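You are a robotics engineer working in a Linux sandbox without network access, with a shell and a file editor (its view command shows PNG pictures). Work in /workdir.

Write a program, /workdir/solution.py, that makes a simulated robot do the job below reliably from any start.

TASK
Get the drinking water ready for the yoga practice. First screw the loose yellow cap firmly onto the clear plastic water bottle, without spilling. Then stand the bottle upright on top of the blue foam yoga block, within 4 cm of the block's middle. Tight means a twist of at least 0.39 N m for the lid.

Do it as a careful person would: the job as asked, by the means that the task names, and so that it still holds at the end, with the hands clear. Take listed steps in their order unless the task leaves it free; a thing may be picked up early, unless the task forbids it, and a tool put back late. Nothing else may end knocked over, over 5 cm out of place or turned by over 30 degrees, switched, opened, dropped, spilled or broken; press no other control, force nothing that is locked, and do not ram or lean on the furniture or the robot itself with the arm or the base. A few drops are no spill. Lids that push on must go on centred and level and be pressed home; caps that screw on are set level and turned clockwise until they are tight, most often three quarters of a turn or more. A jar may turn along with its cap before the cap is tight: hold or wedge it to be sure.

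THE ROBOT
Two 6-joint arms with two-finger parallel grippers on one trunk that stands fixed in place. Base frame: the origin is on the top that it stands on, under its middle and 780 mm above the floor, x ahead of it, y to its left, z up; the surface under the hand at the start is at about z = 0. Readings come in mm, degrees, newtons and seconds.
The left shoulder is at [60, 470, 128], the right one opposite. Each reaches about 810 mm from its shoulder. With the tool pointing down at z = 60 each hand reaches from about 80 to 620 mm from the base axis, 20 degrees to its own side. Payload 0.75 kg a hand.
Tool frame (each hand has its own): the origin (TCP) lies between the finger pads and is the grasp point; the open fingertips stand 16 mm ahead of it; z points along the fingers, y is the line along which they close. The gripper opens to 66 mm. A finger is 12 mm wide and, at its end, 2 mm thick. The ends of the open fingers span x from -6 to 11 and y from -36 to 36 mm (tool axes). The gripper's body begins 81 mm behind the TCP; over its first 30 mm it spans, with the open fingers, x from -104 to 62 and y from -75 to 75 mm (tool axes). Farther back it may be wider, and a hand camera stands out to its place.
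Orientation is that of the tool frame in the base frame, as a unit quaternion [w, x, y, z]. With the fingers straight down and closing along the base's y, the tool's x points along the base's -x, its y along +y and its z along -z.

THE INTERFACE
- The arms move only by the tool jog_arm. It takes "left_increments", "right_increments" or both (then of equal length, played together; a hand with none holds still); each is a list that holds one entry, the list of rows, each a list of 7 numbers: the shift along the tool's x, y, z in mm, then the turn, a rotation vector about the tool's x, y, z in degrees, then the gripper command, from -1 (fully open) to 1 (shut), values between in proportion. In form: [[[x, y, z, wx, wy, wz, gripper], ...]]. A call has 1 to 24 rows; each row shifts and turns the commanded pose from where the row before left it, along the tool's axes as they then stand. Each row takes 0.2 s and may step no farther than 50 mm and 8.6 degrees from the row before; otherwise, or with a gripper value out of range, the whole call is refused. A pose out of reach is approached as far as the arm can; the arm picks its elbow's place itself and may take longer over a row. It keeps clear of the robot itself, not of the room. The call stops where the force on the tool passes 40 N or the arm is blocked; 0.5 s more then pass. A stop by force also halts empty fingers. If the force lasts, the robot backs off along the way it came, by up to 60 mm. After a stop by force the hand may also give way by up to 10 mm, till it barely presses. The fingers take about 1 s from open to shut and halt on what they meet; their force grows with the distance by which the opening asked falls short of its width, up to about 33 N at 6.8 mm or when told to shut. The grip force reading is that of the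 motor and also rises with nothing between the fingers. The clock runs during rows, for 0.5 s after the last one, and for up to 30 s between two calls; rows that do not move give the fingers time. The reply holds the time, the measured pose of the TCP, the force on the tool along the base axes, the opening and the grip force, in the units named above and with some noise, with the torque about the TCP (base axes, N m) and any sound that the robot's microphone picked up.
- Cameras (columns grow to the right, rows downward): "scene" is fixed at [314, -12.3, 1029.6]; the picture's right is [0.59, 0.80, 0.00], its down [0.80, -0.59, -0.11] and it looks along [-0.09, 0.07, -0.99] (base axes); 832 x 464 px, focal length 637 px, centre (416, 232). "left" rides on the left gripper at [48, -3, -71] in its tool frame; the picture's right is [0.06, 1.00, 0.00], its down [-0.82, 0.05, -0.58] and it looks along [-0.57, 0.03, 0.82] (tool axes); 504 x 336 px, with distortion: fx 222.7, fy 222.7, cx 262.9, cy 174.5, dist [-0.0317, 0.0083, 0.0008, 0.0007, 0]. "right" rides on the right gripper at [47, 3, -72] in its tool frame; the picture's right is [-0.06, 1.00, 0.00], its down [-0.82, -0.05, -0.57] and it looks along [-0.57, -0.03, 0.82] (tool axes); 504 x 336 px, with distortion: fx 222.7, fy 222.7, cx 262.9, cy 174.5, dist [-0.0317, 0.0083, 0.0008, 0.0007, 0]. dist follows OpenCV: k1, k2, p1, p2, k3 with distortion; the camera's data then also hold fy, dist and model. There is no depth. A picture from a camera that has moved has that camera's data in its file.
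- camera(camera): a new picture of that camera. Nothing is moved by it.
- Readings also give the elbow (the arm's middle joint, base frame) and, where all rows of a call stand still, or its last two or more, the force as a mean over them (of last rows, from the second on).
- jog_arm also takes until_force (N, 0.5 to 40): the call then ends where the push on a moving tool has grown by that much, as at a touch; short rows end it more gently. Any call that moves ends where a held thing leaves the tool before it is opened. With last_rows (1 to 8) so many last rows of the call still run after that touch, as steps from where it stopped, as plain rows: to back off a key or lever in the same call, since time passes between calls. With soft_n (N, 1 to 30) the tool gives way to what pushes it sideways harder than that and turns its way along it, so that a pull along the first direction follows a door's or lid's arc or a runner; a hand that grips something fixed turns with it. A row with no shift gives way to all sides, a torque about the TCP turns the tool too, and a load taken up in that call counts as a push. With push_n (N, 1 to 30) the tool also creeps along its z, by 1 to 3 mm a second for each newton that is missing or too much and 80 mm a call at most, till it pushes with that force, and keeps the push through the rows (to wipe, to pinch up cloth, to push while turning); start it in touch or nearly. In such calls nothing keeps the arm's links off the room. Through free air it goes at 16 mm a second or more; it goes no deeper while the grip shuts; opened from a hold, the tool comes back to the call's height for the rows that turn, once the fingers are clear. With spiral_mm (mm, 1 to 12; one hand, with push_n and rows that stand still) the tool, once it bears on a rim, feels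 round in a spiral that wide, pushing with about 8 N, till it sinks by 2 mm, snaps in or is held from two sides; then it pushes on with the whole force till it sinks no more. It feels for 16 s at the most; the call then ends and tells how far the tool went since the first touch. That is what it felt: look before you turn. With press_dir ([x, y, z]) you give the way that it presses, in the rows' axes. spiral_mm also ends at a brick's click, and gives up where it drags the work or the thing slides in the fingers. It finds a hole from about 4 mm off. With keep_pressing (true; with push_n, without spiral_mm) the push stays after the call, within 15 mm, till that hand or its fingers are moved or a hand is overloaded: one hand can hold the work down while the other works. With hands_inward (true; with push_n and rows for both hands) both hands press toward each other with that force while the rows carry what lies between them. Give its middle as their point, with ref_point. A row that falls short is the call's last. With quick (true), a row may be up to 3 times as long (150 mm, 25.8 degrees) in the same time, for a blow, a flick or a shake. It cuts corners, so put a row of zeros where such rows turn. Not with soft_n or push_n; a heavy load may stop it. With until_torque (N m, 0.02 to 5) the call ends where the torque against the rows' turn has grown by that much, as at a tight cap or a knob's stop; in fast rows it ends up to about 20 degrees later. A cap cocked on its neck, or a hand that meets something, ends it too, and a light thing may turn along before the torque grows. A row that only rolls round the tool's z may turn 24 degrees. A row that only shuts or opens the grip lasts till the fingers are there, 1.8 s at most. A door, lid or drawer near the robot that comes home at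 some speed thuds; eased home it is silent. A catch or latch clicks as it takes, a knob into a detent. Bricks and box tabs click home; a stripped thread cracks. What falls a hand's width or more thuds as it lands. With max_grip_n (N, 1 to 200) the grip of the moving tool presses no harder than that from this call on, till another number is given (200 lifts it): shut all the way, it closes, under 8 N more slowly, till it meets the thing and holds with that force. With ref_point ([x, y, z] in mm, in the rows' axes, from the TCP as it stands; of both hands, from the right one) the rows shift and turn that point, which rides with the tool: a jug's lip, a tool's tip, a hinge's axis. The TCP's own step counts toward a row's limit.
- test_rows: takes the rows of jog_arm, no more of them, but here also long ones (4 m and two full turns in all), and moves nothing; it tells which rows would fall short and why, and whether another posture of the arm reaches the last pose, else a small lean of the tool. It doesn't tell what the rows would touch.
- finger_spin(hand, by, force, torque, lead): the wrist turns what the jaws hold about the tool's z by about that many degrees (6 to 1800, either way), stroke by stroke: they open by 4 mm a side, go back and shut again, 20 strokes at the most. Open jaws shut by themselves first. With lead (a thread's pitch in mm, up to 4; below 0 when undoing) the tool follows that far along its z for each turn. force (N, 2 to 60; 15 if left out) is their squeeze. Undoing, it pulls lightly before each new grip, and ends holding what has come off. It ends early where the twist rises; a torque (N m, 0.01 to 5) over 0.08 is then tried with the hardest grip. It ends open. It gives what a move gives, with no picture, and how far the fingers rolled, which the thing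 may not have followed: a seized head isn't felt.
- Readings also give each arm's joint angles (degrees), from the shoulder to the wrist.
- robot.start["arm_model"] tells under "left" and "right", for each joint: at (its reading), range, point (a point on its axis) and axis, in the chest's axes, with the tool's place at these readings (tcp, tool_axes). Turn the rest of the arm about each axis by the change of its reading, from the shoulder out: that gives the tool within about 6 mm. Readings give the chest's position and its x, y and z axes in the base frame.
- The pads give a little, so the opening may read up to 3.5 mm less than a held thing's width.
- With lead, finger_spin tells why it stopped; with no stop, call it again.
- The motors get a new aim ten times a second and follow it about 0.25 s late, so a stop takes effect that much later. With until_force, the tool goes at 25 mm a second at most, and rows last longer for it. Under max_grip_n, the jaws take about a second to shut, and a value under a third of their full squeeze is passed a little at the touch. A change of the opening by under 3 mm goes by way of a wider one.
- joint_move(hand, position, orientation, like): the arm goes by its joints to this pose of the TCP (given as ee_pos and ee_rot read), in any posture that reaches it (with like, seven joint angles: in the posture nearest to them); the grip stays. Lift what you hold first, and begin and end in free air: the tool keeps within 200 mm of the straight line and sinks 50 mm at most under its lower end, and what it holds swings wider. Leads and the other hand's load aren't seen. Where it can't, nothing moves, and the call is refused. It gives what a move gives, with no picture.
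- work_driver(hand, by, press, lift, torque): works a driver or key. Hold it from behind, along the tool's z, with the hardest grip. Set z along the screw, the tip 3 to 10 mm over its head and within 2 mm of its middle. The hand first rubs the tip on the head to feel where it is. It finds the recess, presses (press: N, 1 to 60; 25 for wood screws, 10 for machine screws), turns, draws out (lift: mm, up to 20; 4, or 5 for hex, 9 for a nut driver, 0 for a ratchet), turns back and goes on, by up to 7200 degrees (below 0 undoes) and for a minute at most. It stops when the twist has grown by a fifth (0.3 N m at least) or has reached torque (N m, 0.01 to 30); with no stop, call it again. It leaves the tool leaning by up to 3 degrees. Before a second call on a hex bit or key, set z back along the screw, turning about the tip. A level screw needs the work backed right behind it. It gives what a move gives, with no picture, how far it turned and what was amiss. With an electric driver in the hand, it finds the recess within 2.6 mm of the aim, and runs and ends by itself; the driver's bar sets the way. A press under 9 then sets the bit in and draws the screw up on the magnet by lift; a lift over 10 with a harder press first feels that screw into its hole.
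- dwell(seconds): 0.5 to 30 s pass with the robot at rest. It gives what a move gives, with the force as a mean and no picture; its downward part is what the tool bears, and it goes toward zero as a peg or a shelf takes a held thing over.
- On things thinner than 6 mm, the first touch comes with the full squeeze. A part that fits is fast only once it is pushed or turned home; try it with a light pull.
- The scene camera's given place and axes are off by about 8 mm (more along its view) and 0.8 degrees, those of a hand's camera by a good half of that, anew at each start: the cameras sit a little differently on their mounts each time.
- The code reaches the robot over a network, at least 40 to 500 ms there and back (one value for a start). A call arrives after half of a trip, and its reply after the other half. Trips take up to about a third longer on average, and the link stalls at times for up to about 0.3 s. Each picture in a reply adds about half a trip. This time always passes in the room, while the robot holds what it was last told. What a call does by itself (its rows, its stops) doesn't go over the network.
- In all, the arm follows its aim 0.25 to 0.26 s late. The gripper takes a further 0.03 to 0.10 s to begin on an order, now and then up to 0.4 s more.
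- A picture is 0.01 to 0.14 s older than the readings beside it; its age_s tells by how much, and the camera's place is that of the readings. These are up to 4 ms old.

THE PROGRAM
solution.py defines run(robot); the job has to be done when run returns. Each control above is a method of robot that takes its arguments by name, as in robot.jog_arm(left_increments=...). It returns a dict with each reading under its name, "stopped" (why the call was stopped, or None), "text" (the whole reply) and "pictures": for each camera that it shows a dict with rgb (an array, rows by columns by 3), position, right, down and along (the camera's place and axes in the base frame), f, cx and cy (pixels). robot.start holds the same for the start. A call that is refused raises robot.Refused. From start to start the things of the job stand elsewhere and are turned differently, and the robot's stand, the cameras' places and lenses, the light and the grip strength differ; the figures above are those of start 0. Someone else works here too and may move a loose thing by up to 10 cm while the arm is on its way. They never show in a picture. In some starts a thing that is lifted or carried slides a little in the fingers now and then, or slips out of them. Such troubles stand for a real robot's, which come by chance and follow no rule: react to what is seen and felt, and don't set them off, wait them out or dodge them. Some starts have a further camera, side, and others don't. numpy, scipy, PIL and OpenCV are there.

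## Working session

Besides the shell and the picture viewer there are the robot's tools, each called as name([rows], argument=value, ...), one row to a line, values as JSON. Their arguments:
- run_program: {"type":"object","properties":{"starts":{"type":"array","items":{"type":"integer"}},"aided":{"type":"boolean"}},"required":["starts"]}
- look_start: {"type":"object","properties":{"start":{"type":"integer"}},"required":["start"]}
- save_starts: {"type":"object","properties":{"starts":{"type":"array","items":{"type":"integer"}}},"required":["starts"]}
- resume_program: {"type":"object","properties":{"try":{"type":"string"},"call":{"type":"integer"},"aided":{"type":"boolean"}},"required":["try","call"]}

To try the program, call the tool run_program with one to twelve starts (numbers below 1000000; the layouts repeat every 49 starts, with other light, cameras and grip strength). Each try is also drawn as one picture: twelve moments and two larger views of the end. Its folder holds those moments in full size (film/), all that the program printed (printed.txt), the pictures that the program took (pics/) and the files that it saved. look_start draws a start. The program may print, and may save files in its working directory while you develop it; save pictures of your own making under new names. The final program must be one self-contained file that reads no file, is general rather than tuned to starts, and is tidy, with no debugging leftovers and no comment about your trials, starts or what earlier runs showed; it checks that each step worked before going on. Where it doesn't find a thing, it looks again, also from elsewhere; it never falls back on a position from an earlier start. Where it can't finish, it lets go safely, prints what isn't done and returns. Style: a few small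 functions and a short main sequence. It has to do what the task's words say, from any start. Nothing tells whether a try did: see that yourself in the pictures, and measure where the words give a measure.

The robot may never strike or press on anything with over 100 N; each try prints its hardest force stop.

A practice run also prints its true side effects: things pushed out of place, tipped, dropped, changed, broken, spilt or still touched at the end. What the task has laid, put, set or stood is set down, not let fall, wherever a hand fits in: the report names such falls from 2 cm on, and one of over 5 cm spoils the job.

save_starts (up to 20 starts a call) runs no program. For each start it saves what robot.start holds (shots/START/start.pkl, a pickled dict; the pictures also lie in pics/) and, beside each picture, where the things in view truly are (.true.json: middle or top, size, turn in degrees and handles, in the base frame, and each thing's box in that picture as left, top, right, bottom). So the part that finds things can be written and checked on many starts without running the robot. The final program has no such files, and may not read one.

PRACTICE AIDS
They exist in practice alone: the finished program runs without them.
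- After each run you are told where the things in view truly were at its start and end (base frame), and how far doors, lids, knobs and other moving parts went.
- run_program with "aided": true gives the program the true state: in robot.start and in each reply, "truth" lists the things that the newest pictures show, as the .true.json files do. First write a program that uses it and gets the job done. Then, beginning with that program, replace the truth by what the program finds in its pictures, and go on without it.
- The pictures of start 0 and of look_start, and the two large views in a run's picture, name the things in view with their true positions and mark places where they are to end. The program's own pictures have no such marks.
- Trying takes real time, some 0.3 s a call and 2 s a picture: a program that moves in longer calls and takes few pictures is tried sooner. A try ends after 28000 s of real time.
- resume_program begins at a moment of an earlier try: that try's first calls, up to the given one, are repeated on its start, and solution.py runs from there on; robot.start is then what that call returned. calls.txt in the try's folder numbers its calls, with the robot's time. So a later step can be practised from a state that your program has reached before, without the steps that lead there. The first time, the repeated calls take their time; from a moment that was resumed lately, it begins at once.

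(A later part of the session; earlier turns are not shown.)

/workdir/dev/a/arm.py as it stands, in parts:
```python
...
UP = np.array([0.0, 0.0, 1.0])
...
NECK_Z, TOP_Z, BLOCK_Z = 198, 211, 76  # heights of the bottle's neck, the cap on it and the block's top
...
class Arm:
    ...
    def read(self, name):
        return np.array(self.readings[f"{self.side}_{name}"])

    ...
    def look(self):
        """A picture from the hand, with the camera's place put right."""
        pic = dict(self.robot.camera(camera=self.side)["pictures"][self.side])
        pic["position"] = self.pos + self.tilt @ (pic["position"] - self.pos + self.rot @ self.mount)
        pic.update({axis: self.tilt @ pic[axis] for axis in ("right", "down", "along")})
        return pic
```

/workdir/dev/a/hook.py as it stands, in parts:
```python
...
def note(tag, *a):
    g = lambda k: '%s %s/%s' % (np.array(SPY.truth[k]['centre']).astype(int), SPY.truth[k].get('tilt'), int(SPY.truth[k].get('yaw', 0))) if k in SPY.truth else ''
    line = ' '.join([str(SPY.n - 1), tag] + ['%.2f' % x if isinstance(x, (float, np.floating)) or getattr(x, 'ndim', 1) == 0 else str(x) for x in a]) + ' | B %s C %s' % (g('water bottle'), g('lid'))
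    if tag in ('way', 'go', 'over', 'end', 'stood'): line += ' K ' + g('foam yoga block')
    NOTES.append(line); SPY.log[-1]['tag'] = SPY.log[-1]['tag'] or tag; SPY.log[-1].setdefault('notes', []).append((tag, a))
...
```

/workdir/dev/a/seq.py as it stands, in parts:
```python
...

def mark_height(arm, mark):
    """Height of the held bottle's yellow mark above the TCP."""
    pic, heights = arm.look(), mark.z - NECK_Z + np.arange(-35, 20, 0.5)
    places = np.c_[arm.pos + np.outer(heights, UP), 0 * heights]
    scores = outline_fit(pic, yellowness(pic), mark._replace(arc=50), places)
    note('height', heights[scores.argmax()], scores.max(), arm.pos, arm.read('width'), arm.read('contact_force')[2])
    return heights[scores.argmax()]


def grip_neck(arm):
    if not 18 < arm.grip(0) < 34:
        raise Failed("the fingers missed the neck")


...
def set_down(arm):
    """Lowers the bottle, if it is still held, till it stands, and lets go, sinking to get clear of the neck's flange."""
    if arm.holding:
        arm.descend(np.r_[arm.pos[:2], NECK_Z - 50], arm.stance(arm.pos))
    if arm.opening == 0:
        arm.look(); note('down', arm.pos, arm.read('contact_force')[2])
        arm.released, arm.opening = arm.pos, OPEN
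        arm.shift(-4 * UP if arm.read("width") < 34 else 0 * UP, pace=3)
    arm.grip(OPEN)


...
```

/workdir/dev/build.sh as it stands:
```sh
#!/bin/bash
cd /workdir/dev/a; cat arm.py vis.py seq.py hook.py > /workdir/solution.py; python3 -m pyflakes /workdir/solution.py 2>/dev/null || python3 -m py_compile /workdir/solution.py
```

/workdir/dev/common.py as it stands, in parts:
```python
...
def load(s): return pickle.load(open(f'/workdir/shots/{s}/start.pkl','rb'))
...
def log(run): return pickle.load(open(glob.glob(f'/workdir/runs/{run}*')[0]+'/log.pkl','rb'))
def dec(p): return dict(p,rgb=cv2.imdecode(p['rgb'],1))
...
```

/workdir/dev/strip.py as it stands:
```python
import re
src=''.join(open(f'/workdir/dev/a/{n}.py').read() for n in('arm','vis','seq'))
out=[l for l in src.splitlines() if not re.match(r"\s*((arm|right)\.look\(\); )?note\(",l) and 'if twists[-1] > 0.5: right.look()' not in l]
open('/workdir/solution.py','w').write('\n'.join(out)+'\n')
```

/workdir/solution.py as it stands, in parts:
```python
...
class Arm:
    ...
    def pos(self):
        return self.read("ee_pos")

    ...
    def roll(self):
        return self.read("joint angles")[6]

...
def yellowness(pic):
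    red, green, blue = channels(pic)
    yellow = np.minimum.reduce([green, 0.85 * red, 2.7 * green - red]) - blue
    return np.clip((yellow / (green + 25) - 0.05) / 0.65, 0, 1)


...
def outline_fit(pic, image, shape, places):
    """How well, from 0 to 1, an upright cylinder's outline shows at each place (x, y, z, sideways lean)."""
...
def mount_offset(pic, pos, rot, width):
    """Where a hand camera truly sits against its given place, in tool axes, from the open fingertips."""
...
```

run_program(starts=[570274,107027,601920,261542,13851,766801,428077,191020,960957,909696,803021,408454])

```text
start 570274: the program ran to its end; ended at 352 s after 290 calls; force stops 0; side effects: none; picture: runs/038_start570274/film.png
truly, at the start (base frame, mm): water bottle middle [297.0, -26.0, 107.0], turned -179.0 degrees; foam yoga block middle [270.0, 184.0, 38.0], turned -36.0 degrees; lid middle [230.0, -200.0, 7.0], turned -90.0 degrees
truly, at the end (base frame, mm): water bottle middle [276.0, 182.0, 183.0], turned 165.0 degrees; foam yoga block middle [270.0, 184.0, 38.0], turned -36.0 degrees; lid middle [276.0, 182.0, 286.0], turned -91.0 degrees; hand towel middle [491.0, 520.0, 3.0]
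Done: the cap is tight and the bottle stands on the block.

start 107027: the program ran to its end; ended at 345 s after 318 calls; force stops 0; side effects: none; picture: runs/038_start107027/film.png
truly, at the start (base frame, mm): water bottle middle [374.0, -52.0, 107.0], turned -5.0 degrees; foam yoga block middle [191.0, 95.0, 38.0], turned 165.0 degrees; lid middle [280.0, -200.0, 7.0], turned -90.0 degrees
truly, at the end (base frame, mm): water bottle middle [201.0, 85.0, 183.0], turned -35.0 degrees; foam yoga block middle [191.0, 95.0, 38.0], turned 165.0 degrees; lid middle [201.0, 85.0, 286.0], turned -100.0 degrees; hand towel middle [541.0, 520.0, 3.0]
Done: the cap is tight and the bottle stands on the block.

start 601920: the program ran to its end; ended at 411 s after 340 calls; force stops 0; side effects: none; picture: runs/038_start601920/film.png
truly, at the start (base frame, mm): water bottle middle [228.0, 7.0, 107.0], turned 178.0 degrees; foam yoga block middle [173.0, 187.0, 38.0], turned -9.0 degrees; lid middle [230.0, -200.0, 7.0], turned -90.0 degrees; left prop table drawer middle [272.0, 88.0, -117.0], slid to 0.0 (shut 0.0, open 705.0)
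truly, at the end (base frame, mm): water bottle middle [177.0, 200.0, 183.0], turned 131.0 degrees; foam yoga block middle [173.0, 187.0, 38.0], turned -9.0 degrees; hand towel middle [491.0, 520.0, 3.0]; lid middle [177.0, 200.0, 286.0], turned -130.0 degrees
truly, parts that move: left prop table drawer slides from 0 (shut) to 705 (open) mm: 0 at the start, 0 to 0 on the way, 0 at the end
Done: the cap is tight and the bottle stands on the block.

start 261542: the program ran to its end; ended at 384 s after 389 calls; force stops 0; side effects: none; picture: runs/038_start261542/film.png
truly, at the start (base frame, mm): water bottle middle [469.0, 17.0, 107.0], turned 85.0 degrees; foam yoga block middle [232.0, 261.0, 38.0], turned -82.0 degrees; lid middle [280.0, -150.0, 7.0], turned -90.0 degrees
truly, at the end (base frame, mm): water bottle middle [237.0, 263.0, 183.0], turned 43.0 degrees; foam yoga block middle [232.0, 261.0, 38.0], turned -82.0 degrees; lid middle [237.0, 263.0, 286.0], turned -111.0 degrees; hand towel middle [541.0, 570.0, 3.0]
Done: the cap is tight and the bottle stands on the block.

start 13851: the program ran to its end; ended at 334 s after 338 calls; force stops 0; side effects: none; picture: runs/038_start13851/film.png
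truly, at the start (base frame, mm): water bottle middle [380.0, 23.0, 107.0], turned -74.0 degrees; foam yoga block middle [111.0, 199.0, 38.0], turned 27.0 degrees; lid middle [230.0, -150.0, 7.0], turned -90.0 degrees
truly, at the end (base frame, mm): water bottle middle [96.0, 184.0, 183.0], turned -146.0 degrees; foam yoga block middle [111.0, 199.0, 38.0], turned 27.0 degrees; hand towel middle [491.0, 570.0, 3.0]
Done: the cap is tight and the bottle stands on the block.

start 766801: the program ran to its end; ended at 371 s after 387 calls; force stops 0; side effects: none; picture: runs/038_start766801/film.png
truly, at the start (base frame, mm): water bottle middle [303.0, -24.0, 107.0], turned 123.0 degrees; foam yoga block middle [409.0, 196.0, 38.0], turned -73.0 degrees; lid middle [280.0, -150.0, 7.0], turned -90.0 degrees
truly, at the end (base frame, mm): water bottle middle [408.0, 190.0, 183.0], turned 155.0 degrees; foam yoga block middle [409.0, 196.0, 38.0], turned -73.0 degrees; lid middle [408.0, 190.0, 286.0], turned -92.0 degrees; hand towel middle [541.0, 570.0, 3.0]
stand_on_block: the bottle slid in the fingers
Done: the cap is tight and the bottle stands on the block.

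start 428077: the program ran to its end; ended at 320 s after 338 calls; force stops 0; side effects: none; picture: runs/038_start428077/film.png
truly, at the start (base frame, mm): water bottle middle [411.0, -73.0, 107.0], turned 120.0 degrees; foam yoga block middle [159.0, 230.0, 38.0], turned 5.0 degrees; lid middle [230.0, -200.0, 7.0], turned -90.0 degrees; hand towel middle [491.0, 520.0, 3.0]
truly, at the end (base frame, mm): water bottle middle [161.0, 211.0, 183.0], turned 64.0 degrees; foam yoga block middle [159.0, 230.0, 38.0], turned 5.0 degrees; hand towel middle [491.0, 520.0, 3.0]; lid middle [161.0, 211.0, 286.0], turned -136.0 degrees
Done: the cap is tight and the bottle stands on the block.

start 191020: the program ran to its end; ended at 345 s after 324 calls; force stops 0; side effects: none; picture: runs/038_start191020/film.png
truly, at the start (base frame, mm): water bottle middle [425.0, -65.0, 107.0], turned 47.0 degrees; foam yoga block middle [369.0, 162.0, 38.0], turned -2.0 degrees; lid middle [230.0, -200.0, 7.0], turned -90.0 degrees
truly, at the end (base frame, mm): water bottle middle [368.0, 157.0, 183.0], turned 48.0 degrees; foam yoga block middle [369.0, 162.0, 38.0], turned -2.0 degrees; lid middle [368.0, 157.0, 286.0], turned -72.0 degrees; hand towel middle [491.0, 520.0, 3.0]
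stand_on_block: the bottle slid in the fingers
Done: the cap is tight and the bottle stands on the block.

start 960957: the program ran to its end; ended at 366 s after 357 calls; force stops 0; side effects: none; picture: runs/038_start960957/film.png
truly, at the start (base frame, mm): water bottle middle [425.0, -65.0, 107.0], turned 47.0 degrees; foam yoga block middle [369.0, 162.0, 38.0], turned -2.0 degrees; lid middle [230.0, -200.0, 7.0], turned -90.0 degrees; hand towel middle [491.0, 520.0, 3.0]
truly, at the end (base frame, mm): water bottle middle [354.0, 174.0, 183.0], turned 40.0 degrees; foam yoga block middle [369.0, 162.0, 38.0], turned -2.0 degrees; lid middle [354.0, 174.0, 286.0], turned -51.0 degrees; hand towel middle [491.0, 520.0, 3.0]
Done: the cap is tight and the bottle stands on the block.

start 909696: the program ran to its end; ended at 371 s after 314 calls; force stops 0; side effects: none; picture: runs/038_start909696/film.png
truly, at the start (base frame, mm): water bottle middle [374.0, -52.0, 107.0], turned -5.0 degrees; foam yoga block middle [191.0, 95.0, 38.0], turned 165.0 degrees; lid middle [280.0, -200.0, 7.0], turned -90.0 degrees
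truly, at the end (base frame, mm): water bottle middle [197.0, 93.0, 183.0], turned -35.0 degrees; foam yoga block middle [191.0, 95.0, 38.0], turned 165.0 degrees; lid middle [197.0, 93.0, 286.0], turned -99.0 degrees; hand towel middle [541.0, 520.0, 3.0]
Done: the cap is tight and the bottle stands on the block.

start 803021: the program ran to its end; ended at 318 s after 339 calls; force stops 0; side effects: none; picture: runs/038_start803021/film.png
truly, at the start (base frame, mm): water bottle middle [349.0, 117.0, 107.0], turned -50.0 degrees; foam yoga block middle [398.0, 272.0, 38.0], turned -4.0 degrees; flaxseed eye pillow middle [276.0, -525.0, 12.0]; cork yoga block middle [470.0, -550.0, 38.0], turned -2.0 degrees
truly, at the end (base frame, mm): water bottle middle [382.0, 274.0, 183.0], turned -49.0 degrees; foam yoga block middle [398.0, 272.0, 38.0], turned -5.0 degrees; lid middle [382.0, 274.0, 286.0], turned -73.0 degrees; hand towel middle [541.0, 570.0, 3.0]
Done: the cap is tight and the bottle stands on the block.

start 408454: the program ran to its end; ended at 339 s after 314 calls; force stops 0; side effects: none; picture: runs/038_start408454/film.png
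truly, at the start (base frame, mm): water bottle middle [356.0, -103.0, 107.0], turned -166.0 degrees; foam yoga block middle [440.0, 130.0, 38.0], turned 70.0 degrees; lid middle [280.0, -250.0, 7.0], turned -90.0 degrees; hand towel middle [541.0, 470.0, 3.0]
truly, at the end (base frame, mm): water bottle middle [436.0, 135.0, 183.0], turned -145.0 degrees; foam yoga block middle [440.0, 130.0, 38.0], turned 70.0 degrees; lid middle [436.0, 135.0, 286.0], turned -45.0 degrees; hand towel middle [541.0, 470.0, 3.0]
Done: the cap is tight and the bottle stands on the block.
```

View /workdir/runs/038_start13851/film.png

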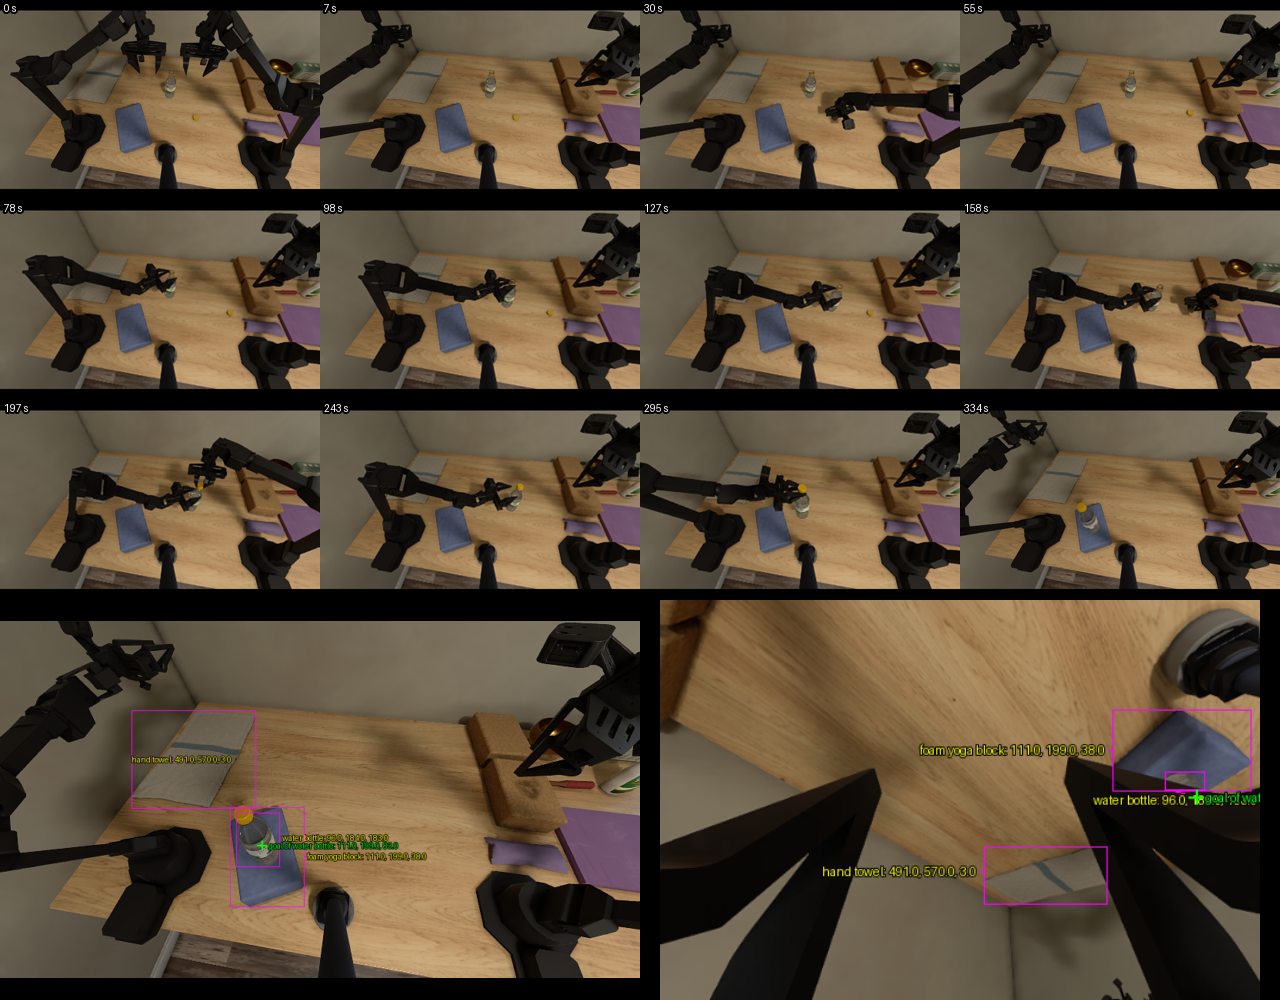

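```bash
cd /workdir/dev; export OMP_NUM_THREADS=1; python3 summ.py 038; grep -h '^   !' /workdir/runs/038_*/notes.txt | grep -iv 'torque\|twist' | cut -c1-200 | head -20; for d in /workdir/runs/038_*; do echo $d; grep -m4 'survey\| cap ' $d/notes.txt | cut -d'|' -f1 | tr '\n' ';'; echo; done
```

```text
038_start13851 twist 0.67@272 free 0.09 n8 | ring 0.91 head 0.94 cap 0.58 neck 0.98 ht 0.70 views 6,6 held 3 slides 6 end [13. 13.] 339 
038_start107027 twist 0.60@260 free 0.03 n5 | ring 0.86 head 0.90 cap 0.82 neck 0.99 ht 0.72 views 6,6 held 4 slides 5 end [-12.  11.] 319 
038_start191020 twist 0.61@263 free 0.04 n5 | ring 0.90 head 0.95 cap 0.57 neck 0.82 ht 0.66 views 6,9 held 4 slides 4 end [0. 5.] 325 [(203, 'the bottle slid in the fingers')]
038_start261542 twist 0.61@266 free -0.03 n6 | ring 0.85 head 0.87 cap 0.47 neck 0.79 ht 0.71 views 7,6 held 2 slides 4 SLIP[(190, 'r')] end [-4. -1.] 390 
038_start408454 twist 0.64@266 free 0.04 n6 | ring 0.89 head 0.91 cap 0.64 neck 0.94 ht 0.68 views 5,10 held 3 slides 4 end [ 9. -6.] 315 
038_start428077 twist 0.60@263 free 0.06 n5 | ring 0.83 head 0.89 cap 0.68 neck 0.96 ht 0.53 views 6,6 held 3 slides 5 end [-2. 21.] 339 
038_start570274 twist 0.61@263 free 0.04 n5 | ring 0.87 head 0.89 cap 0.65 neck 1.00 ht 0.63 views 6,6 held 3 slides 4 end [-15.  -7.] 291 
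038_start601920 twist 0.60@260 free 0.06 n5 | ring 0.89 head 0.86 cap 0.71 neck 0.99 ht 0.63 views 6,12 held 4 slides 5 end [  4. -14.] 341 
038_start766801 twist 0.66@311 free 0.05 n6 | ring 0.84 head 0.80 cap 0.79 neck 0.93 ht 0.55 views 9,9 held 3 slides 4 end [-2.  8.] 388 [(257, 'the bottle slid in the fingers')]
038_start803021 twist 0.61@260 free -0.03 n5 | ring 0.82 head 0.87 cap 0.76 neck 0.91 ht 0.71 views 6,9 held 4 slides 5 end [14.  3.] 340 
038_start909696 twist 0.60@263 free 0.07 n6 | ring 0.80 head 0.89 cap 0.61 neck 0.97 ht 0.57 views 6,6 held 4 slides 5 end [-9.  9.] 315 
038_start960957 twist 0.61@263 free 0.01 n5 | ring 0.88 head 0.92 cap 0.66 neck 0.96 ht 0.63 views 7,6 held 5 slides 5 SLIP[(283, 'l')] end [ 14. -14.] 358 
   ! 186 jog_arm {'right hand out of reach, approached as far as the arm can': "row 1 (row 1: the arm can't take that pose from this posture; short by 0.0 mm and 4.0 degrees)"}
   ! 196 jog_arm {'left hand out of reach, approached as far as the arm can': "row 1 (row 1: the arm can't take that pose from this posture; short by 0.0 mm and 6.0 degrees)"}
   ! 191 jog_arm {'right hand out of reach, approached as far as the arm can': "row 1 (row 1: the arm can't take that pose from this posture; short by 0.0 mm and 4.0 degrees)"}
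   ! 201 jog_arm {'left hand out of reach, approached as far as the arm can': "row 1 (row 1: the arm can't take that pose from this posture; short by 0.0 mm and 6.0 degrees)"}
/workdir/runs/038_start107027
3 survey cap 0.99 [ 277.3 -205.8    6.5] ;4 survey block 0.87 [190.7  88.7] ;5 survey bottle 1.00 [371.5 -58.2  75. ] ;10 cap 0.95 [ 277.6 -199.3    6.5] [ 278.2 -207.2  170.4] ;
/workdir/runs/038_start13851
3 survey cap 1.00 [ 234.  -154.8    6.5] ;4 survey block 0.92 [108. 198.] ;5 survey bottle 0.94 [384.2  24.4  75. ] ;10 cap 0.91 [ 243.1 -161.     6.5] [ 234.1 -154.4  170.8] ;
/workdir/runs/038_start191020
3 survey cap 0.85 [ 223.  -198.9    6.5] ;4 survey block 0.91 [364. 166.] ;5 survey bottle 0.97 [419.9 -63.3  75. ] ;10 cap 0.94 [ 228.4 -201.8    6.5] [ 222.7 -198.2  170.7] ;
/workdir/runs/038_start261542
3 survey cap 0.80 [ 280.5 -158.2    6.5] ;4 survey block 0.78 [232. 252.] ;5 survey bottle 0.99 [467.    9.5  75. ] ;10 cap 0.92 [ 287.6 -149.5    6.5] [ 280.1 -157.5  172. ] ;
/workdir/runs/038_start408454
3 survey cap 1.00 [ 271.8 -257.1    6.5] ;4 survey block 0.75 [433.3 121.6] ;5 survey bottle 0.90 [ 347.9 -109.5   75. ] ;10 cap 0.93 [ 283.4 -238.6    6.5] [ 273.  -257.3  169.3] ;
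/workdir/runs/038_start428077
3 survey cap 0.90 [ 238.  -215.8    6.5] ;4 survey block 0.83 [174. 214.] ;5 survey bottle 0.89 [419.3 -90.4  75. ] ;10 cap 0.94 [ 234.2 -212.5    6.5] [ 237.4 -215.   170.4] ;
/workdir/runs/038_start570274
3 survey cap 1.00 [ 224.7 -209.2    6.5] ;4 survey block 0.89 [272. 186.] ;5 survey bottle 1.00 [294.7 -32.9  75. ] ;10 cap 0.96 [ 232.9 -206.6    6.5] [ 223.8 -209.4  170.2] ;
/workdir/runs/038_start601920
3 survey cap 0.94 [ 235.2 -202.8    6.5] ;4 survey block 0.73 [172. 192.] ;5 survey bottle 1.00 [224.9  14.4  75. ] ;9 cap 0.95 [ 225.5 -206.8    6.5] [ 234.6 -201.2  173.5] ;
/workdir/runs/038_start766801
3 survey cap 0.56 [ 272.6 -165.8    6.5] ;4 survey cap 0.91 [ 286.  -147.7    6.5] ;5 survey block 0.74 [400.4 172.2] ;6 survey bottle 0.94 [295.7 -45.5  75. ] ;
/workdir/runs/038_start803021
3 survey cap 1.00 [ 266.5 -141.5    6.5] ;4 survey block 0.70 [386. 282.] ;5 survey bottle 0.66 [335.4 122.7  75. ] ;9 cap 0.93 [ 271.6 -163.7    6.5] [ 268.  -140.2  169.8] ;
/workdir/runs/038_start909696
3 survey cap 0.95 [ 269.3 -187.7    6.5] ;4 survey block 0.84 [185.3 103.3] ;5 survey bottle 0.90 [363.5 -44.3  75. ] ;10 cap 0.94 [ 274.5 -197.3    6.5] [ 270.7 -186.8  171.2] ;
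/workdir/runs/038_start960957
3 survey cap 0.99 [ 208.2 -198.1    6.5] ;4 survey block 0.90 [346. 162.] ;5 survey bottle 0.94 [399.9 -62.8  75. ] ;10 cap 0.96 [ 227.8 -204.3    6.5] [ 208.  -197.5  170.4] ;
```

```bash
cd /workdir/dev; export OMP_NUM_THREADS=1; for x in 191020 766801; do grep -B12 -A3 FAILED /workdir/runs/038_start$x/notes.txt | cut -d'|' -f1 | cut -c1-150; echo; done; grep ' turn \| seated\| slide' /workdir/runs/038_start766801/notes.txt | cut -d'|' -f1 | awk 'NR<9 || NR%3==0'
```

```text
180 down [ 313.1 -132.8  156.9] 13.40 
186 way 0.92 [ 336.  -128.1  287. ] 0.91 [364. 166.] 
186 way 0.99 [ 323.4 -131.2  211. ] 0.91 [364. 166.] 
188 head 150.00 1.00 [ 306.1 -126.7  199.3] lean 1.20 rel [ -5.6 -19.7 142.9] 
190 head 150.00 1.00 [ 302.2 -120.5  197.2] lean 3.90 rel [ -2.7  -2.2 136.6] 
193 head 70 1.00 [ 307.3 -127.6  197.5] lean 2.40 rel [-2.8  2.5 77.6] 
196 head 35 0.98 [ 311.  -132.6  198.3] lean 3.90 rel [-1.8  1.8 39.4] 
198 head 0 0.95 [ 312.2 -133.3  198. ] lean 5.70 rel [0.1 1.3 2.4] 
200 way 1.00 [ 321.9 -131.9  211. ] 0.68 [364. 164.] 
200 go [ 42.1 295.9] 
201 height 14.50 0.66 [ 311.8 -131.8  196.4] 27.00 2.20 
203 height 2.00 0.73 [ 312.6 -132.9  196.7] 27.00 -3.70 
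203 FAILED the bottle slid in the fingers 
214 down [ 312.6 -133.6  196.6] 9.30 
220 way 0.90 [ 337.9 -131.8  287. ] 0.91 [364. 166.] 
220 way 1.00 [ 324.9 -134.   211. ] 0.91 [364. 166.] 

236 head 70 1.00 [197.  -16.1 201.2] lean -6.30 rel [-1.2 -0.7 67.6] 
238 head 35 0.97 [196.1 -16.6 199.9] lean 3.00 rel [ 2.2  0.4 35.9] 
241 head 0 0.86 [194.  -14.7 195.6] lean 6.30 rel [ 4.7 -2.  -3.3] 
244 head 0 0.86 [192.8 -13.2 196.3] lean -9.90 rel [-1.2 -0.1 -1.8] 
246 way 0.76 [174.  -40.9 211. ] 0.75 [400.4 172.2] 
246 go [226.4 213.1] 
247 height 21.00 0.65 [192.2 -14.9 193.4] 29.30 5.40 
249 height 21.50 0.61 [192.3 -14.2 193.6] 29.30 -6.60 
251 height 18.50 0.62 [192.2 -14.4 193.7] 29.00 -10.20 
253 height 18.00 0.66 [191.1 -15.  194. ] 29.00 -14.70 
255 height 18.50 0.69 [193.1 -14.5 200.8] 28.90 -13.90 
257 height 12.00 0.55 [191.3 -14.6 210.1] 27.40 -6.20 
257 FAILED the bottle slid in the fingers 
270 down [191.5 -15.1 205.2] 12.10 
276 way 0.70 [ 197.1 -134.2  287. ] 0.74 [400.4 172.2] 
276 way 0.88 [141.  -47.3 211. ] 0.74 [400.4 172.2] 

176 slide 5 [5.6 0.8] 0.00 [ 2.6 17.6 11.8] 
178 slide 5 [5.3 0.3] 0.30 [-2.1  1.9  1.8] 
180 slide 5 [ 0.5 -0.5] -1.20 [0.8 6.9 6.9] 
182 slide 5 [-1.5 -0.8] -3.70 [-1.7  1.8 12.2] 
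184 seated [179.2 -23.4 223.6] 30.10 5 -4.60 [-1.4  2.2 22.2] 
186 turn 175.50 [181.7 -21.7 220.1] 0.02 -0.07 30.30 53.30 
187 turn 183.40 [181.9 -21.8 220. ] 0.06 0.05 30.30 53.30 
188 turn 191.40 [182.  -21.9 219.3] 0.07 -0.05 30.30 53.30 
189 turn 199.40 [182.2 -22.  219.1] 0.04 0.00 30.30 53.30 
192 turn 223.30 [182.4 -22.6 218.5] 0.07 0.02 30.40 53.30 
195 turn 247.40 [182.2 -23.3 218.2] 0.05 0.06 30.40 53.30 
198 turn 271.40 [181.8 -23.4 218. ] 0.07 -0.07 30.40 53.30 
201 turn 294.50 [181.5 -23.4 217.6] 0.35 -0.23 30.30 53.30 
204 turn 302.70 [181.2 -23.4 217. ] 0.59 -0.40 30.30 53.30 
210 turn 310.90 [180.5 -23.3 217.1] 0.76 -0.55 30.30 53.30 
```

```bash
cd /workdir/dev; export OMP_NUM_THREADS=1; cat common.py | head -40; python3 - <<'E'
import pickle,cv2,numpy as np
ims=[]
for run,ns in (('191020',(201,203)),('766801',(247,257))):
    L=pickle.load(open(f'/workdir/runs/038_start{run}/log.pkl','rb'))
    ims.append(np.hstack([cv2.imdecode(L[n]['pics']['left']['rgb'],1)[...,::-1] for n in ns]))
cv2.imwrite('/tmp/v.png',np.vstack(ims))
E
```

```text
import pickle, json, glob, numpy as np, cv2
from scipy.spatial.transform import Rotation as Rot
def load(s): return pickle.load(open(f'/workdir/shots/{s}/start.pkl','rb'))
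def things(s,cam):
    return {t['name']:t for t in json.load(open(f'/workdir/shots/{s}/pics/000_{cam}.true.json'))['things']}
def truth(s):
    T={}
    for f in glob.glob(f'/workdir/shots/{s}/pics/*.true.json'):
        for t in json.load(open(f))['things']: T.setdefault(t['name'],{}).update(t)
    return T
def pic(run,name):
    p=json.load(open(f'{run}/pics/{name}.json')); p['rgb']=cv2.imread(f'{run}/pics/{name}.png')[:,:,::-1].copy()
    for k in ['position','right','down','along']: p[k]=np.array(p[k],float)
    return p
def axes(p): return np.array([p['right'],p['down'],p['along']],float).T
def proj(p,X,R=None,t=None):
    R=axes(p) if R is None else R; t=p['position'] if t is None else t
    c=(np.asarray(X,float)-t)@R
    x,y=c[...,0]/c[...,2],c[...,1]/c[...,2]
    k1,k2,p1,p2,k3=p.get('dist',[0]*5)
    r2=x*x+y*y; g=1+k1*r2+k2*r2*r2+k3*r2**3
    return np.stack([p['cx']+p['f']*(x*g+2*p1*x*y+p2*(r2+2*x*x)),p['cy']+p.get('fy',p['f'])*(y*g+p1*(r2+2*y*y)+2*p2*x*y)],-1)
def log(run): return pickle.load(open(glob.glob(f'/workdir/runs/{run}*')[0]+'/log.pkl','rb'))
def dec(p): return dict(p,rgb=cv2.imdecode(p['rgb'],1))
def grid(ims,cols,scale=1,out='/workdir/dev/m.png',size=(504,336)):
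    W,H=int(size[0]*scale),int(size[1]*scale); o=[]
    for im,tag in ims:
        if im.ndim==2: im=np.repeat(np.clip(im,0,255).astype(np.uint8)[...,None],3,2)
        k=min(W/im.shape[1],H/im.shape[0]); im=cv2.resize(im[:,:,::-1],None,fx=k,fy=k,interpolation=cv2.INTER_AREA if k<1 else cv2.INTER_CUBIC)
        c=np.zeros((H,W,3),np.uint8); c[:im.shape[0],:im.shape[1]]=im[:H,:W]; cv2.putText(c,str(tag),(3,H-6),0,0.5,(0,255,0),1); o.append(c)
    while len(o)%cols: o.append(np.zeros_like(o[0]))
    cv2.imwrite(out,np.vstack([np.hstack(o[i:i+cols]) for i in range(0,len(o),cols)]))
```

View /tmp/v.png

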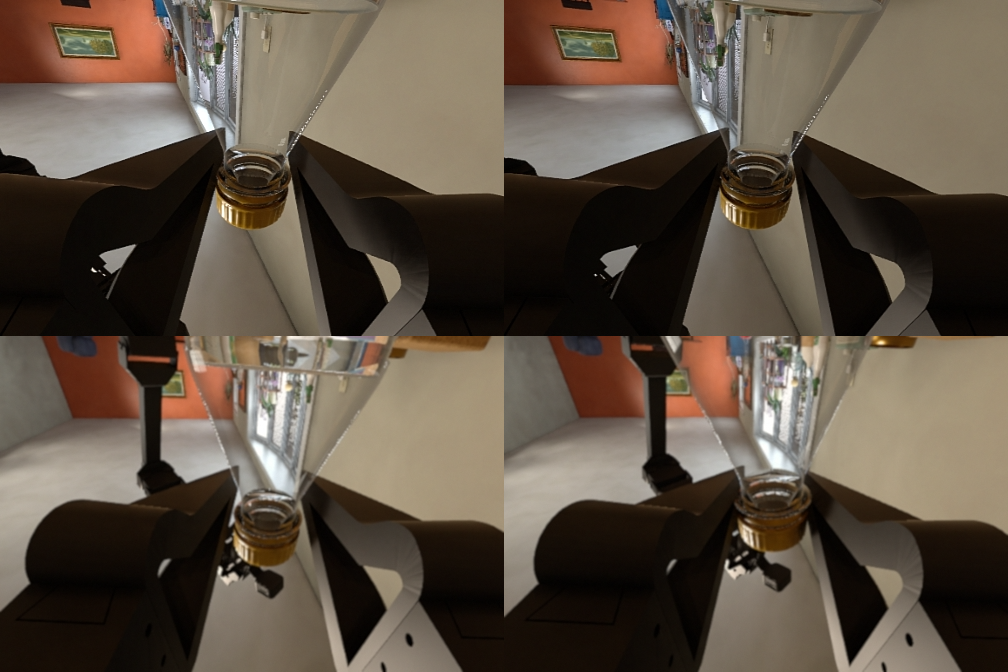

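```bash
cd /workdir/dev; export OMP_NUM_THREADS=1; cat > t28.py <<'E'
import sys,glob,pickle,numpy as np,cv2
sys.path.insert(0,'/workdir')
import solution as S
from scipy.spatial.transform import Rotation as Rot
from common import dec
out=[]
for path in sorted(glob.glob('/workdir/runs/03[4-8]_*')):
    try: L=pickle.load(open(path+'/log.pkl','rb'))
    except Exception: continue
    mount={}
    for h in('left','right'):
        r=L[0]['read']; R=Rot.from_quat(np.roll(r[h+'_ee_rot'],-1)).as_matrix()
        mount[h]=S.mount_offset(dec(L[0]['pics'][h]),np.array(r[h+'_ee_pos']),R,r[h+'_width'])
    capped=False; seq=0; last=-9
    for e in L:
        for t,a in e.get('notes',[]):
            if t=='turn': capped=True
            if t in('down','go','spot','over'): seq+=1
            if t!='height': continue
            h=list(e['pics'])[0]; r=e['read']; R=Rot.from_quat(np.roll(r[h+'_ee_rot'],-1)).as_matrix(); pos=np.array(r[h+'_ee_pos'])
            p=dec(e['pics'][h]); p['position']=p['position']+R@mount[h]
            mark=(S.HEAD if h=='left' else S.TOP) if capped else S.RING
            heights=mark.z-S.NECK_Z+np.arange(-35,20,0.5)
            sc=S.outline_fit(p,S.yellowness(p),mark._replace(arc=50),np.c_[pos+np.outer(heights,S.UP),0*heights])
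            B=e['truth'].get('water bottle')
            out.append(dict(run=path[14:],n=e['n'],h=h,capped=capped,seq=seq,heights=heights,sc=sc,was=a[0],true=B['centre'][2]-pos[2] if B and B['n']==e['n'] else np.nan))
pickle.dump(out,open('t28.pkl','wb')); print(len(out))
E
python3 strip.py; time python3 t28.py
```

```text
Traceback (most recent call last):
  File "/workdir/dev/t28.py", line 13, in <module>
    mount[h]=S.mount_offset(dec(L[0]['pics'][h]),np.array(r[h+'_ee_pos']),R,r[h+'_width'])
                                ~~~~~~~~~~~~^^^
KeyError: 'left'

real	0m16.917s
user	0m14.417s
sys	0m0.472s
```

```bash
cd /workdir/dev; export OMP_NUM_THREADS=1; sed -i "s/^    mount={}/    mount={}\n    if 'left' not in L[0]['pics'] or 'right' not in L[0]['pics']: print('skip',path); continue/" t28.py; time python3 t28.py; cat > t29.py <<'E'
import pickle,numpy as np,itertools
D=pickle.load(open('t28.pkl','rb'))
rules={'argmax':lambda d:d['heights'][d['sc'].argmax()]}
for m in(0.1,0.2,0.3): rules['top%.1f'%m]=lambda d,m=m:d['heights'][d['sc']>d['sc'].max()-m].max()
for k in(50,80,120): rules['tilt%d'%k]=lambda d,k=k:d['heights'][(d['sc']+d['heights']/k).argmax()]
for name,f in rules.items():
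    o=name
    for key in(('left',False),('left',True),('right',False)):
        X=[d for d in D if (d['h'],d['capped'])==key and np.isfinite(d['true'])]
        e=np.array([f(d)-d['true'] for d in X]); 
        # within one carry
        jumps=[]
        for k,g in itertools.groupby(X,lambda d:(d['run'],d['seq'])):
            g=list(g); v=np.array([f(d)-d['true'] for d in g]); jumps.append(v.max()-v.min())
        o+=' | %s n%d spread50/90/max %.1f %.1f %.1f >6:%d'%(key,len(X),*np.percentile(jumps,[50,90,100]),(np.array(jumps)>6).sum())
    print(o)
    print('    ',[ (d['run'][9:],d['n'],f(d)) for d in D if d['run']=='038_start191020' and d['n'] in(201,203)])
E
python3 t29.py
```

```text
skip /workdir/runs/035_start71
2714
argmax | ('left', False) n450 spread50/90/max 2.1 3.6 5.0 >6:0 | ('left', True) n1503 spread50/90/max 7.3 14.8 22.6 >6:29 | ('right', False) n66 spread50/90/max 1.7 1.8 1.8 >6:0
     [('191020', 201, np.float64(14.5)), ('191020', 203, np.float64(2.0))]
top0.1 | ('left', False) n450 spread50/90/max 1.8 3.7 5.3 >6:0 | ('left', True) n1503 spread50/90/max 5.3 10.7 16.4 >6:24 | ('right', False) n66 spread50/90/max 1.8 2.2 2.3 >6:0
     [('191020', 201, np.float64(15.5)), ('191020', 203, np.float64(15.5))]
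top0.2 | ('left', False) n450 spread50/90/max 1.8 3.7 4.5 >6:0 | ('left', True) n1503 spread50/90/max 5.1 10.6 13.9 >6:25 | ('right', False) n66 spread50/90/max 1.8 1.9 1.9 >6:0
     [('191020', 201, np.float64(16.5)), ('191020', 203, np.float64(16.0))]
top0.3 | ('left', False) n450 spread50/90/max 1.7 3.3 4.8 >6:0 | ('left', True) n1503 spread50/90/max 5.2 10.8 14.4 >6:25 | ('right', False) n66 spread50/90/max 1.9 2.2 2.3 >6:0
     [('191020', 201, np.float64(16.5)), ('191020', 203, np.float64(16.5))]
tilt50 | ('left', False) n450 spread50/90/max 2.2 4.6 48.7 >6:3 | ('left', True) n1503 spread50/90/max 5.2 10.7 14.5 >6:24 | ('right', False) n66 spread50/90/max 1.5 1.7 1.8 >6:0
     [('191020', 201, np.float64(14.5)), ('191020', 203, np.float64(15.0))]
tilt80 | ('left', False) n450 spread50/90/max 1.9 3.6 5.0 >6:0 | ('left', True) n1503 spread50/90/max 5.3 10.7 15.4 >6:24 | ('right', False) n66 spread50/90/max 1.5 1.7 1.8 >6:0
     [('191020', 201, np.float64(14.5)), ('191020', 203, np.float64(15.0))]
tilt120 | ('left', False) n450 spread50/90/max 1.9 3.7 5.0 >6:0 | ('left', True) n1503 spread50/90/max 5.5 10.7 15.5 >6:24 | ('right', False) n66 spread50/90/max 1.5 1.7 1.8 >6:0
     [('191020', 201, np.float64(14.5)), ('191020', 203, np.float64(15.0))]
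real	0m56.170s
user	0m53.437s
sys	0m1.744s
```

```bash
cd /workdir/dev; export OMP_NUM_THREADS=1; cat > t30.py <<'E'
import pickle,numpy as np,itertools
D=pickle.load(open('t28.pkl','rb'))
rules={'argmax':lambda d:d['heights'][d['sc'].argmax()]}
for m in(0.1,0.2): rules['top%.1f'%m]=lambda d,m=m:d['heights'][d['sc']>d['sc'].max()-m].max()
for k in(80,): rules['tilt%d'%k]=lambda d,k=k:d['heights'][(d['sc']+d['heights']/k).argmax()]
for name,f in rules.items():
    steps=[];big=[]
    for k,g in itertools.groupby(D,lambda d:(d['run'],d['seq'])):
        g=list(g); v=np.array([f(d) for d in g]); t=np.array([d['true'] for d in g])
        for i in range(1,len(g)):
            steps.append(v[i]-v[i-1])
            if abs(v[i]-v[i-1])>6: big.append('%s:%d %+.0f(%+.0f)'%(k[0][2]+k[0][9:],g[i]['n'],v[i]-v[i-1],t[i]-t[i-1]))
    print(name,np.percentile(np.abs(steps),[50,90,99]),len(big),big[:30])
E
python3 t30.py
```

```text
argmax [ 0.5  1.  12. ] 30 ['41087:284 -13(+0)', '41087:290 +12(+0)', '41087:307 -12(+1)', '41087:309 +14(+1)', '433:222 +12(+0)', '466:126 -26(-25)', '466:314 +12(-2)', '471:297 +13(+0)', '471:299 -12(+0)', '471:303 +12(-1)', '471:351 +13(+0)', '471:460 +12(-1)', '6724085:69 -18(-16)', '7258650:77 -22(-22)', '7261250:231 -12(+0)', '7261250:233 +13(-1)', '7261250:252 -13(+0)', '7261250:254 +14(-0)', '7261250:262 -12(+1)', '7261250:264 +13(-0)', '7389953:87 -30(-26)', '754472:221 +12(+0)', '754472:223 -12(+0)', '754472:225 +12(-0)', '754472:227 -12(+0)', '754472:229 +12(-1)', '8191020:203 -12(+nan)', '8191020:239 +12(+nan)', '8261542:86 -22(+nan)', '8766801:257 -8(+nan)']
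top0.1 [0.5 1.  2. ] 9 ['466:126 -26(-25)', '6724085:69 -18(-16)', '7258650:77 -22(-22)', '7389953:87 -29(-26)', '754472:217 +13(-0)', '8191020:233 -12(+nan)', '8191020:235 +13(+nan)', '8261542:86 -22(+nan)', '8766801:257 -9(+nan)']
top0.2 [0.5 1.  2. ] 6 ['466:126 -26(-25)', '6724085:69 -18(-16)', '7258650:77 -23(-22)', '7389953:87 -30(-26)', '8261542:86 -22(+nan)', '8766801:257 -8(+nan)']
tilt80 [0.5 1.  2. ] 8 ['466:126 -26(-25)', '6724085:69 -18(-16)', '7258650:77 -22(-22)', '7389953:87 -29(-26)', '754472:213 -14(-0)', '754472:215 +12(+0)', '8261542:86 -22(+nan)', '8766801:257 -8(+nan)']
```

```bash
cd /workdir/dev; python3 - <<'E'
p='a/seq.py'; s=open(p).read()
i,j=s.index('def mark_height'),s.index('def grip_neck')
s=s[:i]+'''def mark_height(arm, mark):
    """Height of the held bottle's yellow mark above the TCP; of like fits, the highest."""
    pic, heights = arm.look(), mark.z - NECK_Z + np.arange(-35, 20, 0.5)
    places = np.c_[arm.pos + np.outer(heights, UP), 0 * heights]
    scores = outline_fit(pic, yellowness(pic), mark._replace(arc=50), places)
    note('height', heights[scores > scores.max() - 0.2].max(), scores.max(), arm.pos, arm.read('width'), arm.read('contact_force')[2])
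    return heights[scores > scores.max() - 0.2].max()


'''+s[j:]
s=s.replace('''    """Lowers the bottle, if it is still held, till it stands, and lets go, sinking to get clear of the neck's flange."""''','''    """Lowers a held bottle till it stands, and lets go, sinking to get clear of the neck's flange."""''')
open(p,'w').write(s)
E
./build.sh; python3 - <<'E'
import random,glob,collections
used={int(p.split('start')[1]) for p in glob.glob('/workdir/runs/*_start*')}
c=collections.Counter(int(p.split('start')[1])%49 for p in glob.glob('/workdir/runs/03[1-8]_start*'))
print([ (l,c[l]) for l in range(40)])
random.seed(11)
ls=sorted(range(40),key=lambda l:c[l])
out=[l+49*random.randrange(30,20000) for l in ls]
print(out[:12]); print(out[12:24]); print(out[24:36]); print(out[36:])
E
```

```text
[(0, 3), (1, 0), (2, 1), (3, 2), (4, 1), (5, 0), (6, 1), (7, 0), (8, 1), (9, 3), (10, 0), (11, 3), (12, 2), (13, 1), (14, 0), (15, 0), (16, 1), (17, 2), (18, 2), (19, 1), (20, 3), (21, 2), (22, 2), (23, 1), (24, 2), (25, 1), (26, 1), (27, 1), (28, 3), (29, 3), (30, 1), (31, 3), (32, 3), (33, 4), (34, 2), (35, 1), (36, 2), (37, 1), (38, 2), (39, 2)]
[727798, 900233, 749119, 726925, 816844, 944588, 306350, 297924, 823402, 765339, 300383, 152602]
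[718506, 488602, 229149, 147075, 866396, 68728, 957544, 637576, 728780, 254322, 25546, 849825]
[102872, 97091, 58726, 306872, 389929, 964260, 49774, 746368, 525338, 708796, 950326, 315098]
[834989, 376645, 473764, 803927]
```

run_program(starts=[727798,900233,749119,726925,816844,944588,306350,297924,823402,765339,300383,152602])

```text
start 727798: the program ran to its end; ended at 337 s after 296 calls; force stops 0; side effects: none; picture: runs/039_start727798/film.png
truly, at the start (base frame, mm): water bottle middle [319.0, 6.0, 107.0], turned -167.0 degrees; foam yoga block middle [175.0, 215.0, 38.0], turned 77.0 degrees; lid middle [280.0, -200.0, 7.0], turned -90.0 degrees
truly, at the end (base frame, mm): water bottle middle [186.0, 223.0, 183.0], turned 145.0 degrees; foam yoga block middle [175.0, 215.0, 38.0], turned 77.0 degrees; lid middle [186.0, 223.0, 286.0], turned -114.0 degrees; hand towel middle [541.0, 520.0, 3.0]
Done: the cap is tight and the bottle stands on the block.

start 900233: the program ran to its end; ended at 330 s after 343 calls; force stops 0; side effects: none; picture: runs/039_start900233/film.png
truly, at the start (base frame, mm): water bottle middle [398.0, 22.0, 107.0], turned -88.0 degrees; foam yoga block middle [345.0, 334.0, 38.0], turned 0.0 degrees; lid middle [280.0, -150.0, 7.0], turned -90.0 degrees
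truly, at the end (base frame, mm): water bottle middle [339.0, 336.0, 183.0], turned -103.0 degrees; foam yoga block middle [345.0, 334.0, 38.0], turned 0.0 degrees; lid middle [339.0, 336.0, 286.0], turned -89.0 degrees; hand towel middle [541.0, 570.0, 3.0]
Done: the cap is tight and the bottle stands on the block.

start 749119: the program ran to its end; ended at 294 s after 283 calls; force stops 0; side effects: none; picture: runs/039_start749119/film.png
truly, at the start (base frame, mm): water bottle middle [282.0, -18.0, 107.0], turned 74.0 degrees; foam yoga block middle [334.0, 179.0, 38.0], turned -112.0 degrees; lid middle [280.0, -150.0, 7.0], turned -90.0 degrees
truly, at the end (base frame, mm): water bottle middle [343.0, 167.0, 183.0], turned 79.0 degrees; foam yoga block middle [334.0, 179.0, 38.0], turned -112.0 degrees; lid middle [343.0, 167.0, 286.0], turned -74.0 degrees; hand towel middle [541.0, 570.0, 3.0]
Done: the cap is tight and the bottle stands on the block.

start 726925: the program ran to its end; ended at 448 s after 351 calls; force stops 0; side effects: none; picture: runs/039_start726925/film.png
truly, at the start (base frame, mm): water bottle middle [433.0, 32.0, 107.0], turned 13.0 degrees; foam yoga block middle [224.0, 148.0, 38.0], turned 149.0 degrees; lid middle [280.0, -150.0, 7.0], turned -90.0 degrees
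truly, at the end (base frame, mm): water bottle middle [216.0, 156.0, 183.0], turned -22.0 degrees; foam yoga block middle [224.0, 148.0, 38.0], turned 149.0 degrees; hand towel middle [541.0, 570.0, 3.0]; lid middle [216.0, 156.0, 286.0], turned -104.0 degrees
Done: the cap is tight and the bottle stands on the block.

start 816844: the program ran to its end; ended at 276 s after 264 calls; force stops 0; side effects: none; picture: runs/039_start816844/film.png
truly, at the start (base frame, mm): water bottle middle [233.0, -32.0, 107.0], turned -93.0 degrees; foam yoga block middle [280.0, 215.0, 38.0], turned -61.0 degrees; lid middle [230.0, -200.0, 7.0], turned -90.0 degrees; hand towel middle [491.0, 520.0, 3.0]
truly, at the end (base frame, mm): water bottle middle [278.0, 198.0, 183.0], turned -108.0 degrees; foam yoga block middle [280.0, 215.0, 38.0], turned -61.0 degrees; lid middle [278.0, 198.0, 286.0], turned -104.0 degrees; hand towel middle [491.0, 520.0, 3.0]
Done: the cap is tight and the bottle stands on the block.

start 944588: the program ran to its end; ended at 403 s after 418 calls; force stops 1, the hardest at 40 N; side effects: none; picture: runs/039_start944588/film.png
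truly, at the start (base frame, mm): water bottle middle [353.0, -55.0, 107.0], turned 96.0 degrees; foam yoga block middle [255.0, 156.0, 38.0], turned 50.0 degrees; lid middle [280.0, -200.0, 7.0], turned -90.0 degrees
truly, at the end (base frame, mm): water bottle middle [251.0, 158.0, 183.0], turned 72.0 degrees; foam yoga block middle [255.0, 156.0, 38.0], turned 50.0 degrees; lid middle [251.0, 158.0, 286.0], turned -136.0 degrees; hand towel middle [541.0, 520.0, 3.0]
stand_on_block: the bottle and the block were not seen together
stand_on_block: the bottle and the block were not seen together
stand_on_block: the bottle and the block were not seen together
stand_on_block: the bottle and the block were not seen together
Done: the cap is tight and the bottle stands on the block.

start 306350: the program ran to its end; ended at 357 s after 373 calls; force stops 0; side effects: none; picture: runs/039_start306350/film.png
truly, at the start (base frame, mm): water bottle middle [307.0, -80.0, 107.0], turned 121.0 degrees; foam yoga block middle [249.0, 262.0, 38.0], turned 104.0 degrees; lid middle [230.0, -150.0, 7.0], turned -90.0 degrees
truly, at the end (base frame, mm): water bottle middle [256.0, 278.0, 183.0], turned 96.0 degrees; foam yoga block middle [249.0, 262.0, 38.0], turned 104.0 degrees; lid middle [256.0, 278.0, 286.0], turned -131.0 degrees; hand towel middle [491.0, 570.0, 3.0]; flaxseed eye pillow middle [226.0, -525.0, 12.0]
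Done: the cap is tight and the bottle stands on the block.

start 297924: the program ran to its end; ended at 334 s after 367 calls; force stops 0; side effects: none; picture: runs/039_start297924/film.png
truly, at the start (base frame, mm): water bottle middle [228.0, 7.0, 107.0], turned 178.0 degrees; foam yoga block middle [173.0, 187.0, 38.0], turned -9.0 degrees; lid middle [230.0, -200.0, 7.0], turned -90.0 degrees
truly, at the end (base frame, mm): water bottle middle [170.0, 193.0, 183.0], turned 133.0 degrees; foam yoga block middle [173.0, 187.0, 38.0], turned -9.0 degrees; hand towel middle [491.0, 520.0, 3.0]; lid middle [170.0, 193.0, 286.0], turned -131.0 degrees
Done: the cap is tight and the bottle stands on the block.

start 823402: the program ran to its end; ended at 427 s after 345 calls; force stops 0; side effects: none; picture: runs/039_start823402/film.png
truly, at the start (base frame, mm): water bottle middle [326.0, 3.0, 107.0], turned 174.0 degrees; foam yoga block middle [243.0, 270.0, 38.0], turned -175.0 degrees; lid middle [280.0, -200.0, 7.0], turned -90.0 degrees
truly, at the end (base frame, mm): water bottle middle [235.0, 264.0, 183.0], turned 139.0 degrees; foam yoga block middle [243.0, 270.0, 38.0], turned -175.0 degrees; lid middle [235.0, 264.0, 286.0], turned -109.0 degrees; hand towel middle [541.0, 520.0, 3.0]
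Done: the cap is tight and the bottle stands on the block.

start 765339: the program ran to its end; ended at 281 s after 284 calls; force stops 0; side effects: none; picture: runs/039_start765339/film.png
truly, at the start (base frame, mm): water bottle middle [269.0, -6.0, 107.0], turned -155.0 degrees; foam yoga block middle [177.0, 223.0, 38.0], turned 171.0 degrees; lid middle [280.0, -150.0, 7.0], turned -90.0 degrees
truly, at the end (base frame, mm): water bottle middle [187.0, 221.0, 183.0], turned 163.0 degrees; foam yoga block middle [177.0, 223.0, 38.0], turned 171.0 degrees; lid middle [187.0, 221.0, 286.0], turned -128.0 degrees; hand towel middle [541.0, 570.0, 3.0]
Done: the cap is tight and the bottle stands on the block.

start 300383: the program ran to its end; ended at 389 s after 389 calls; force stops 0; side effects: none; picture: runs/039_start300383/film.png
truly, at the start (base frame, mm): water bottle middle [411.0, -73.0, 107.0], turned 120.0 degrees; foam yoga block middle [159.0, 230.0, 38.0], turned 5.0 degrees; lid middle [230.0, -200.0, 7.0], turned -90.0 degrees
truly, at the end (base frame, mm): water bottle middle [171.0, 223.0, 183.0], turned 66.0 degrees; foam yoga block middle [159.0, 230.0, 38.0], turned 5.0 degrees; hand towel middle [491.0, 520.0, 3.0]; lid middle [171.0, 223.0, 286.0], turned -128.0 degrees
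Done: the cap is tight and the bottle stands on the block.

start 152602: the program ran to its end; ended at 319 s after 300 calls; force stops 0; side effects: none; picture: runs/039_start152602/film.png
truly, at the start (base frame, mm): water bottle middle [303.0, -22.0, 107.0], turned 96.0 degrees; foam yoga block middle [147.0, 199.0, 38.0], turned 110.0 degrees; lid middle [230.0, -200.0, 7.0], turned -90.0 degrees
truly, at the end (base frame, mm): water bottle middle [139.0, 193.0, 183.0], turned 42.0 degrees; foam yoga block middle [147.0, 199.0, 38.0], turned 110.0 degrees; hand towel middle [491.0, 520.0, 3.0]; lid middle [139.0, 193.0, 286.0], turned -144.0 degrees
Done: the cap is tight and the bottle stands on the block.
```

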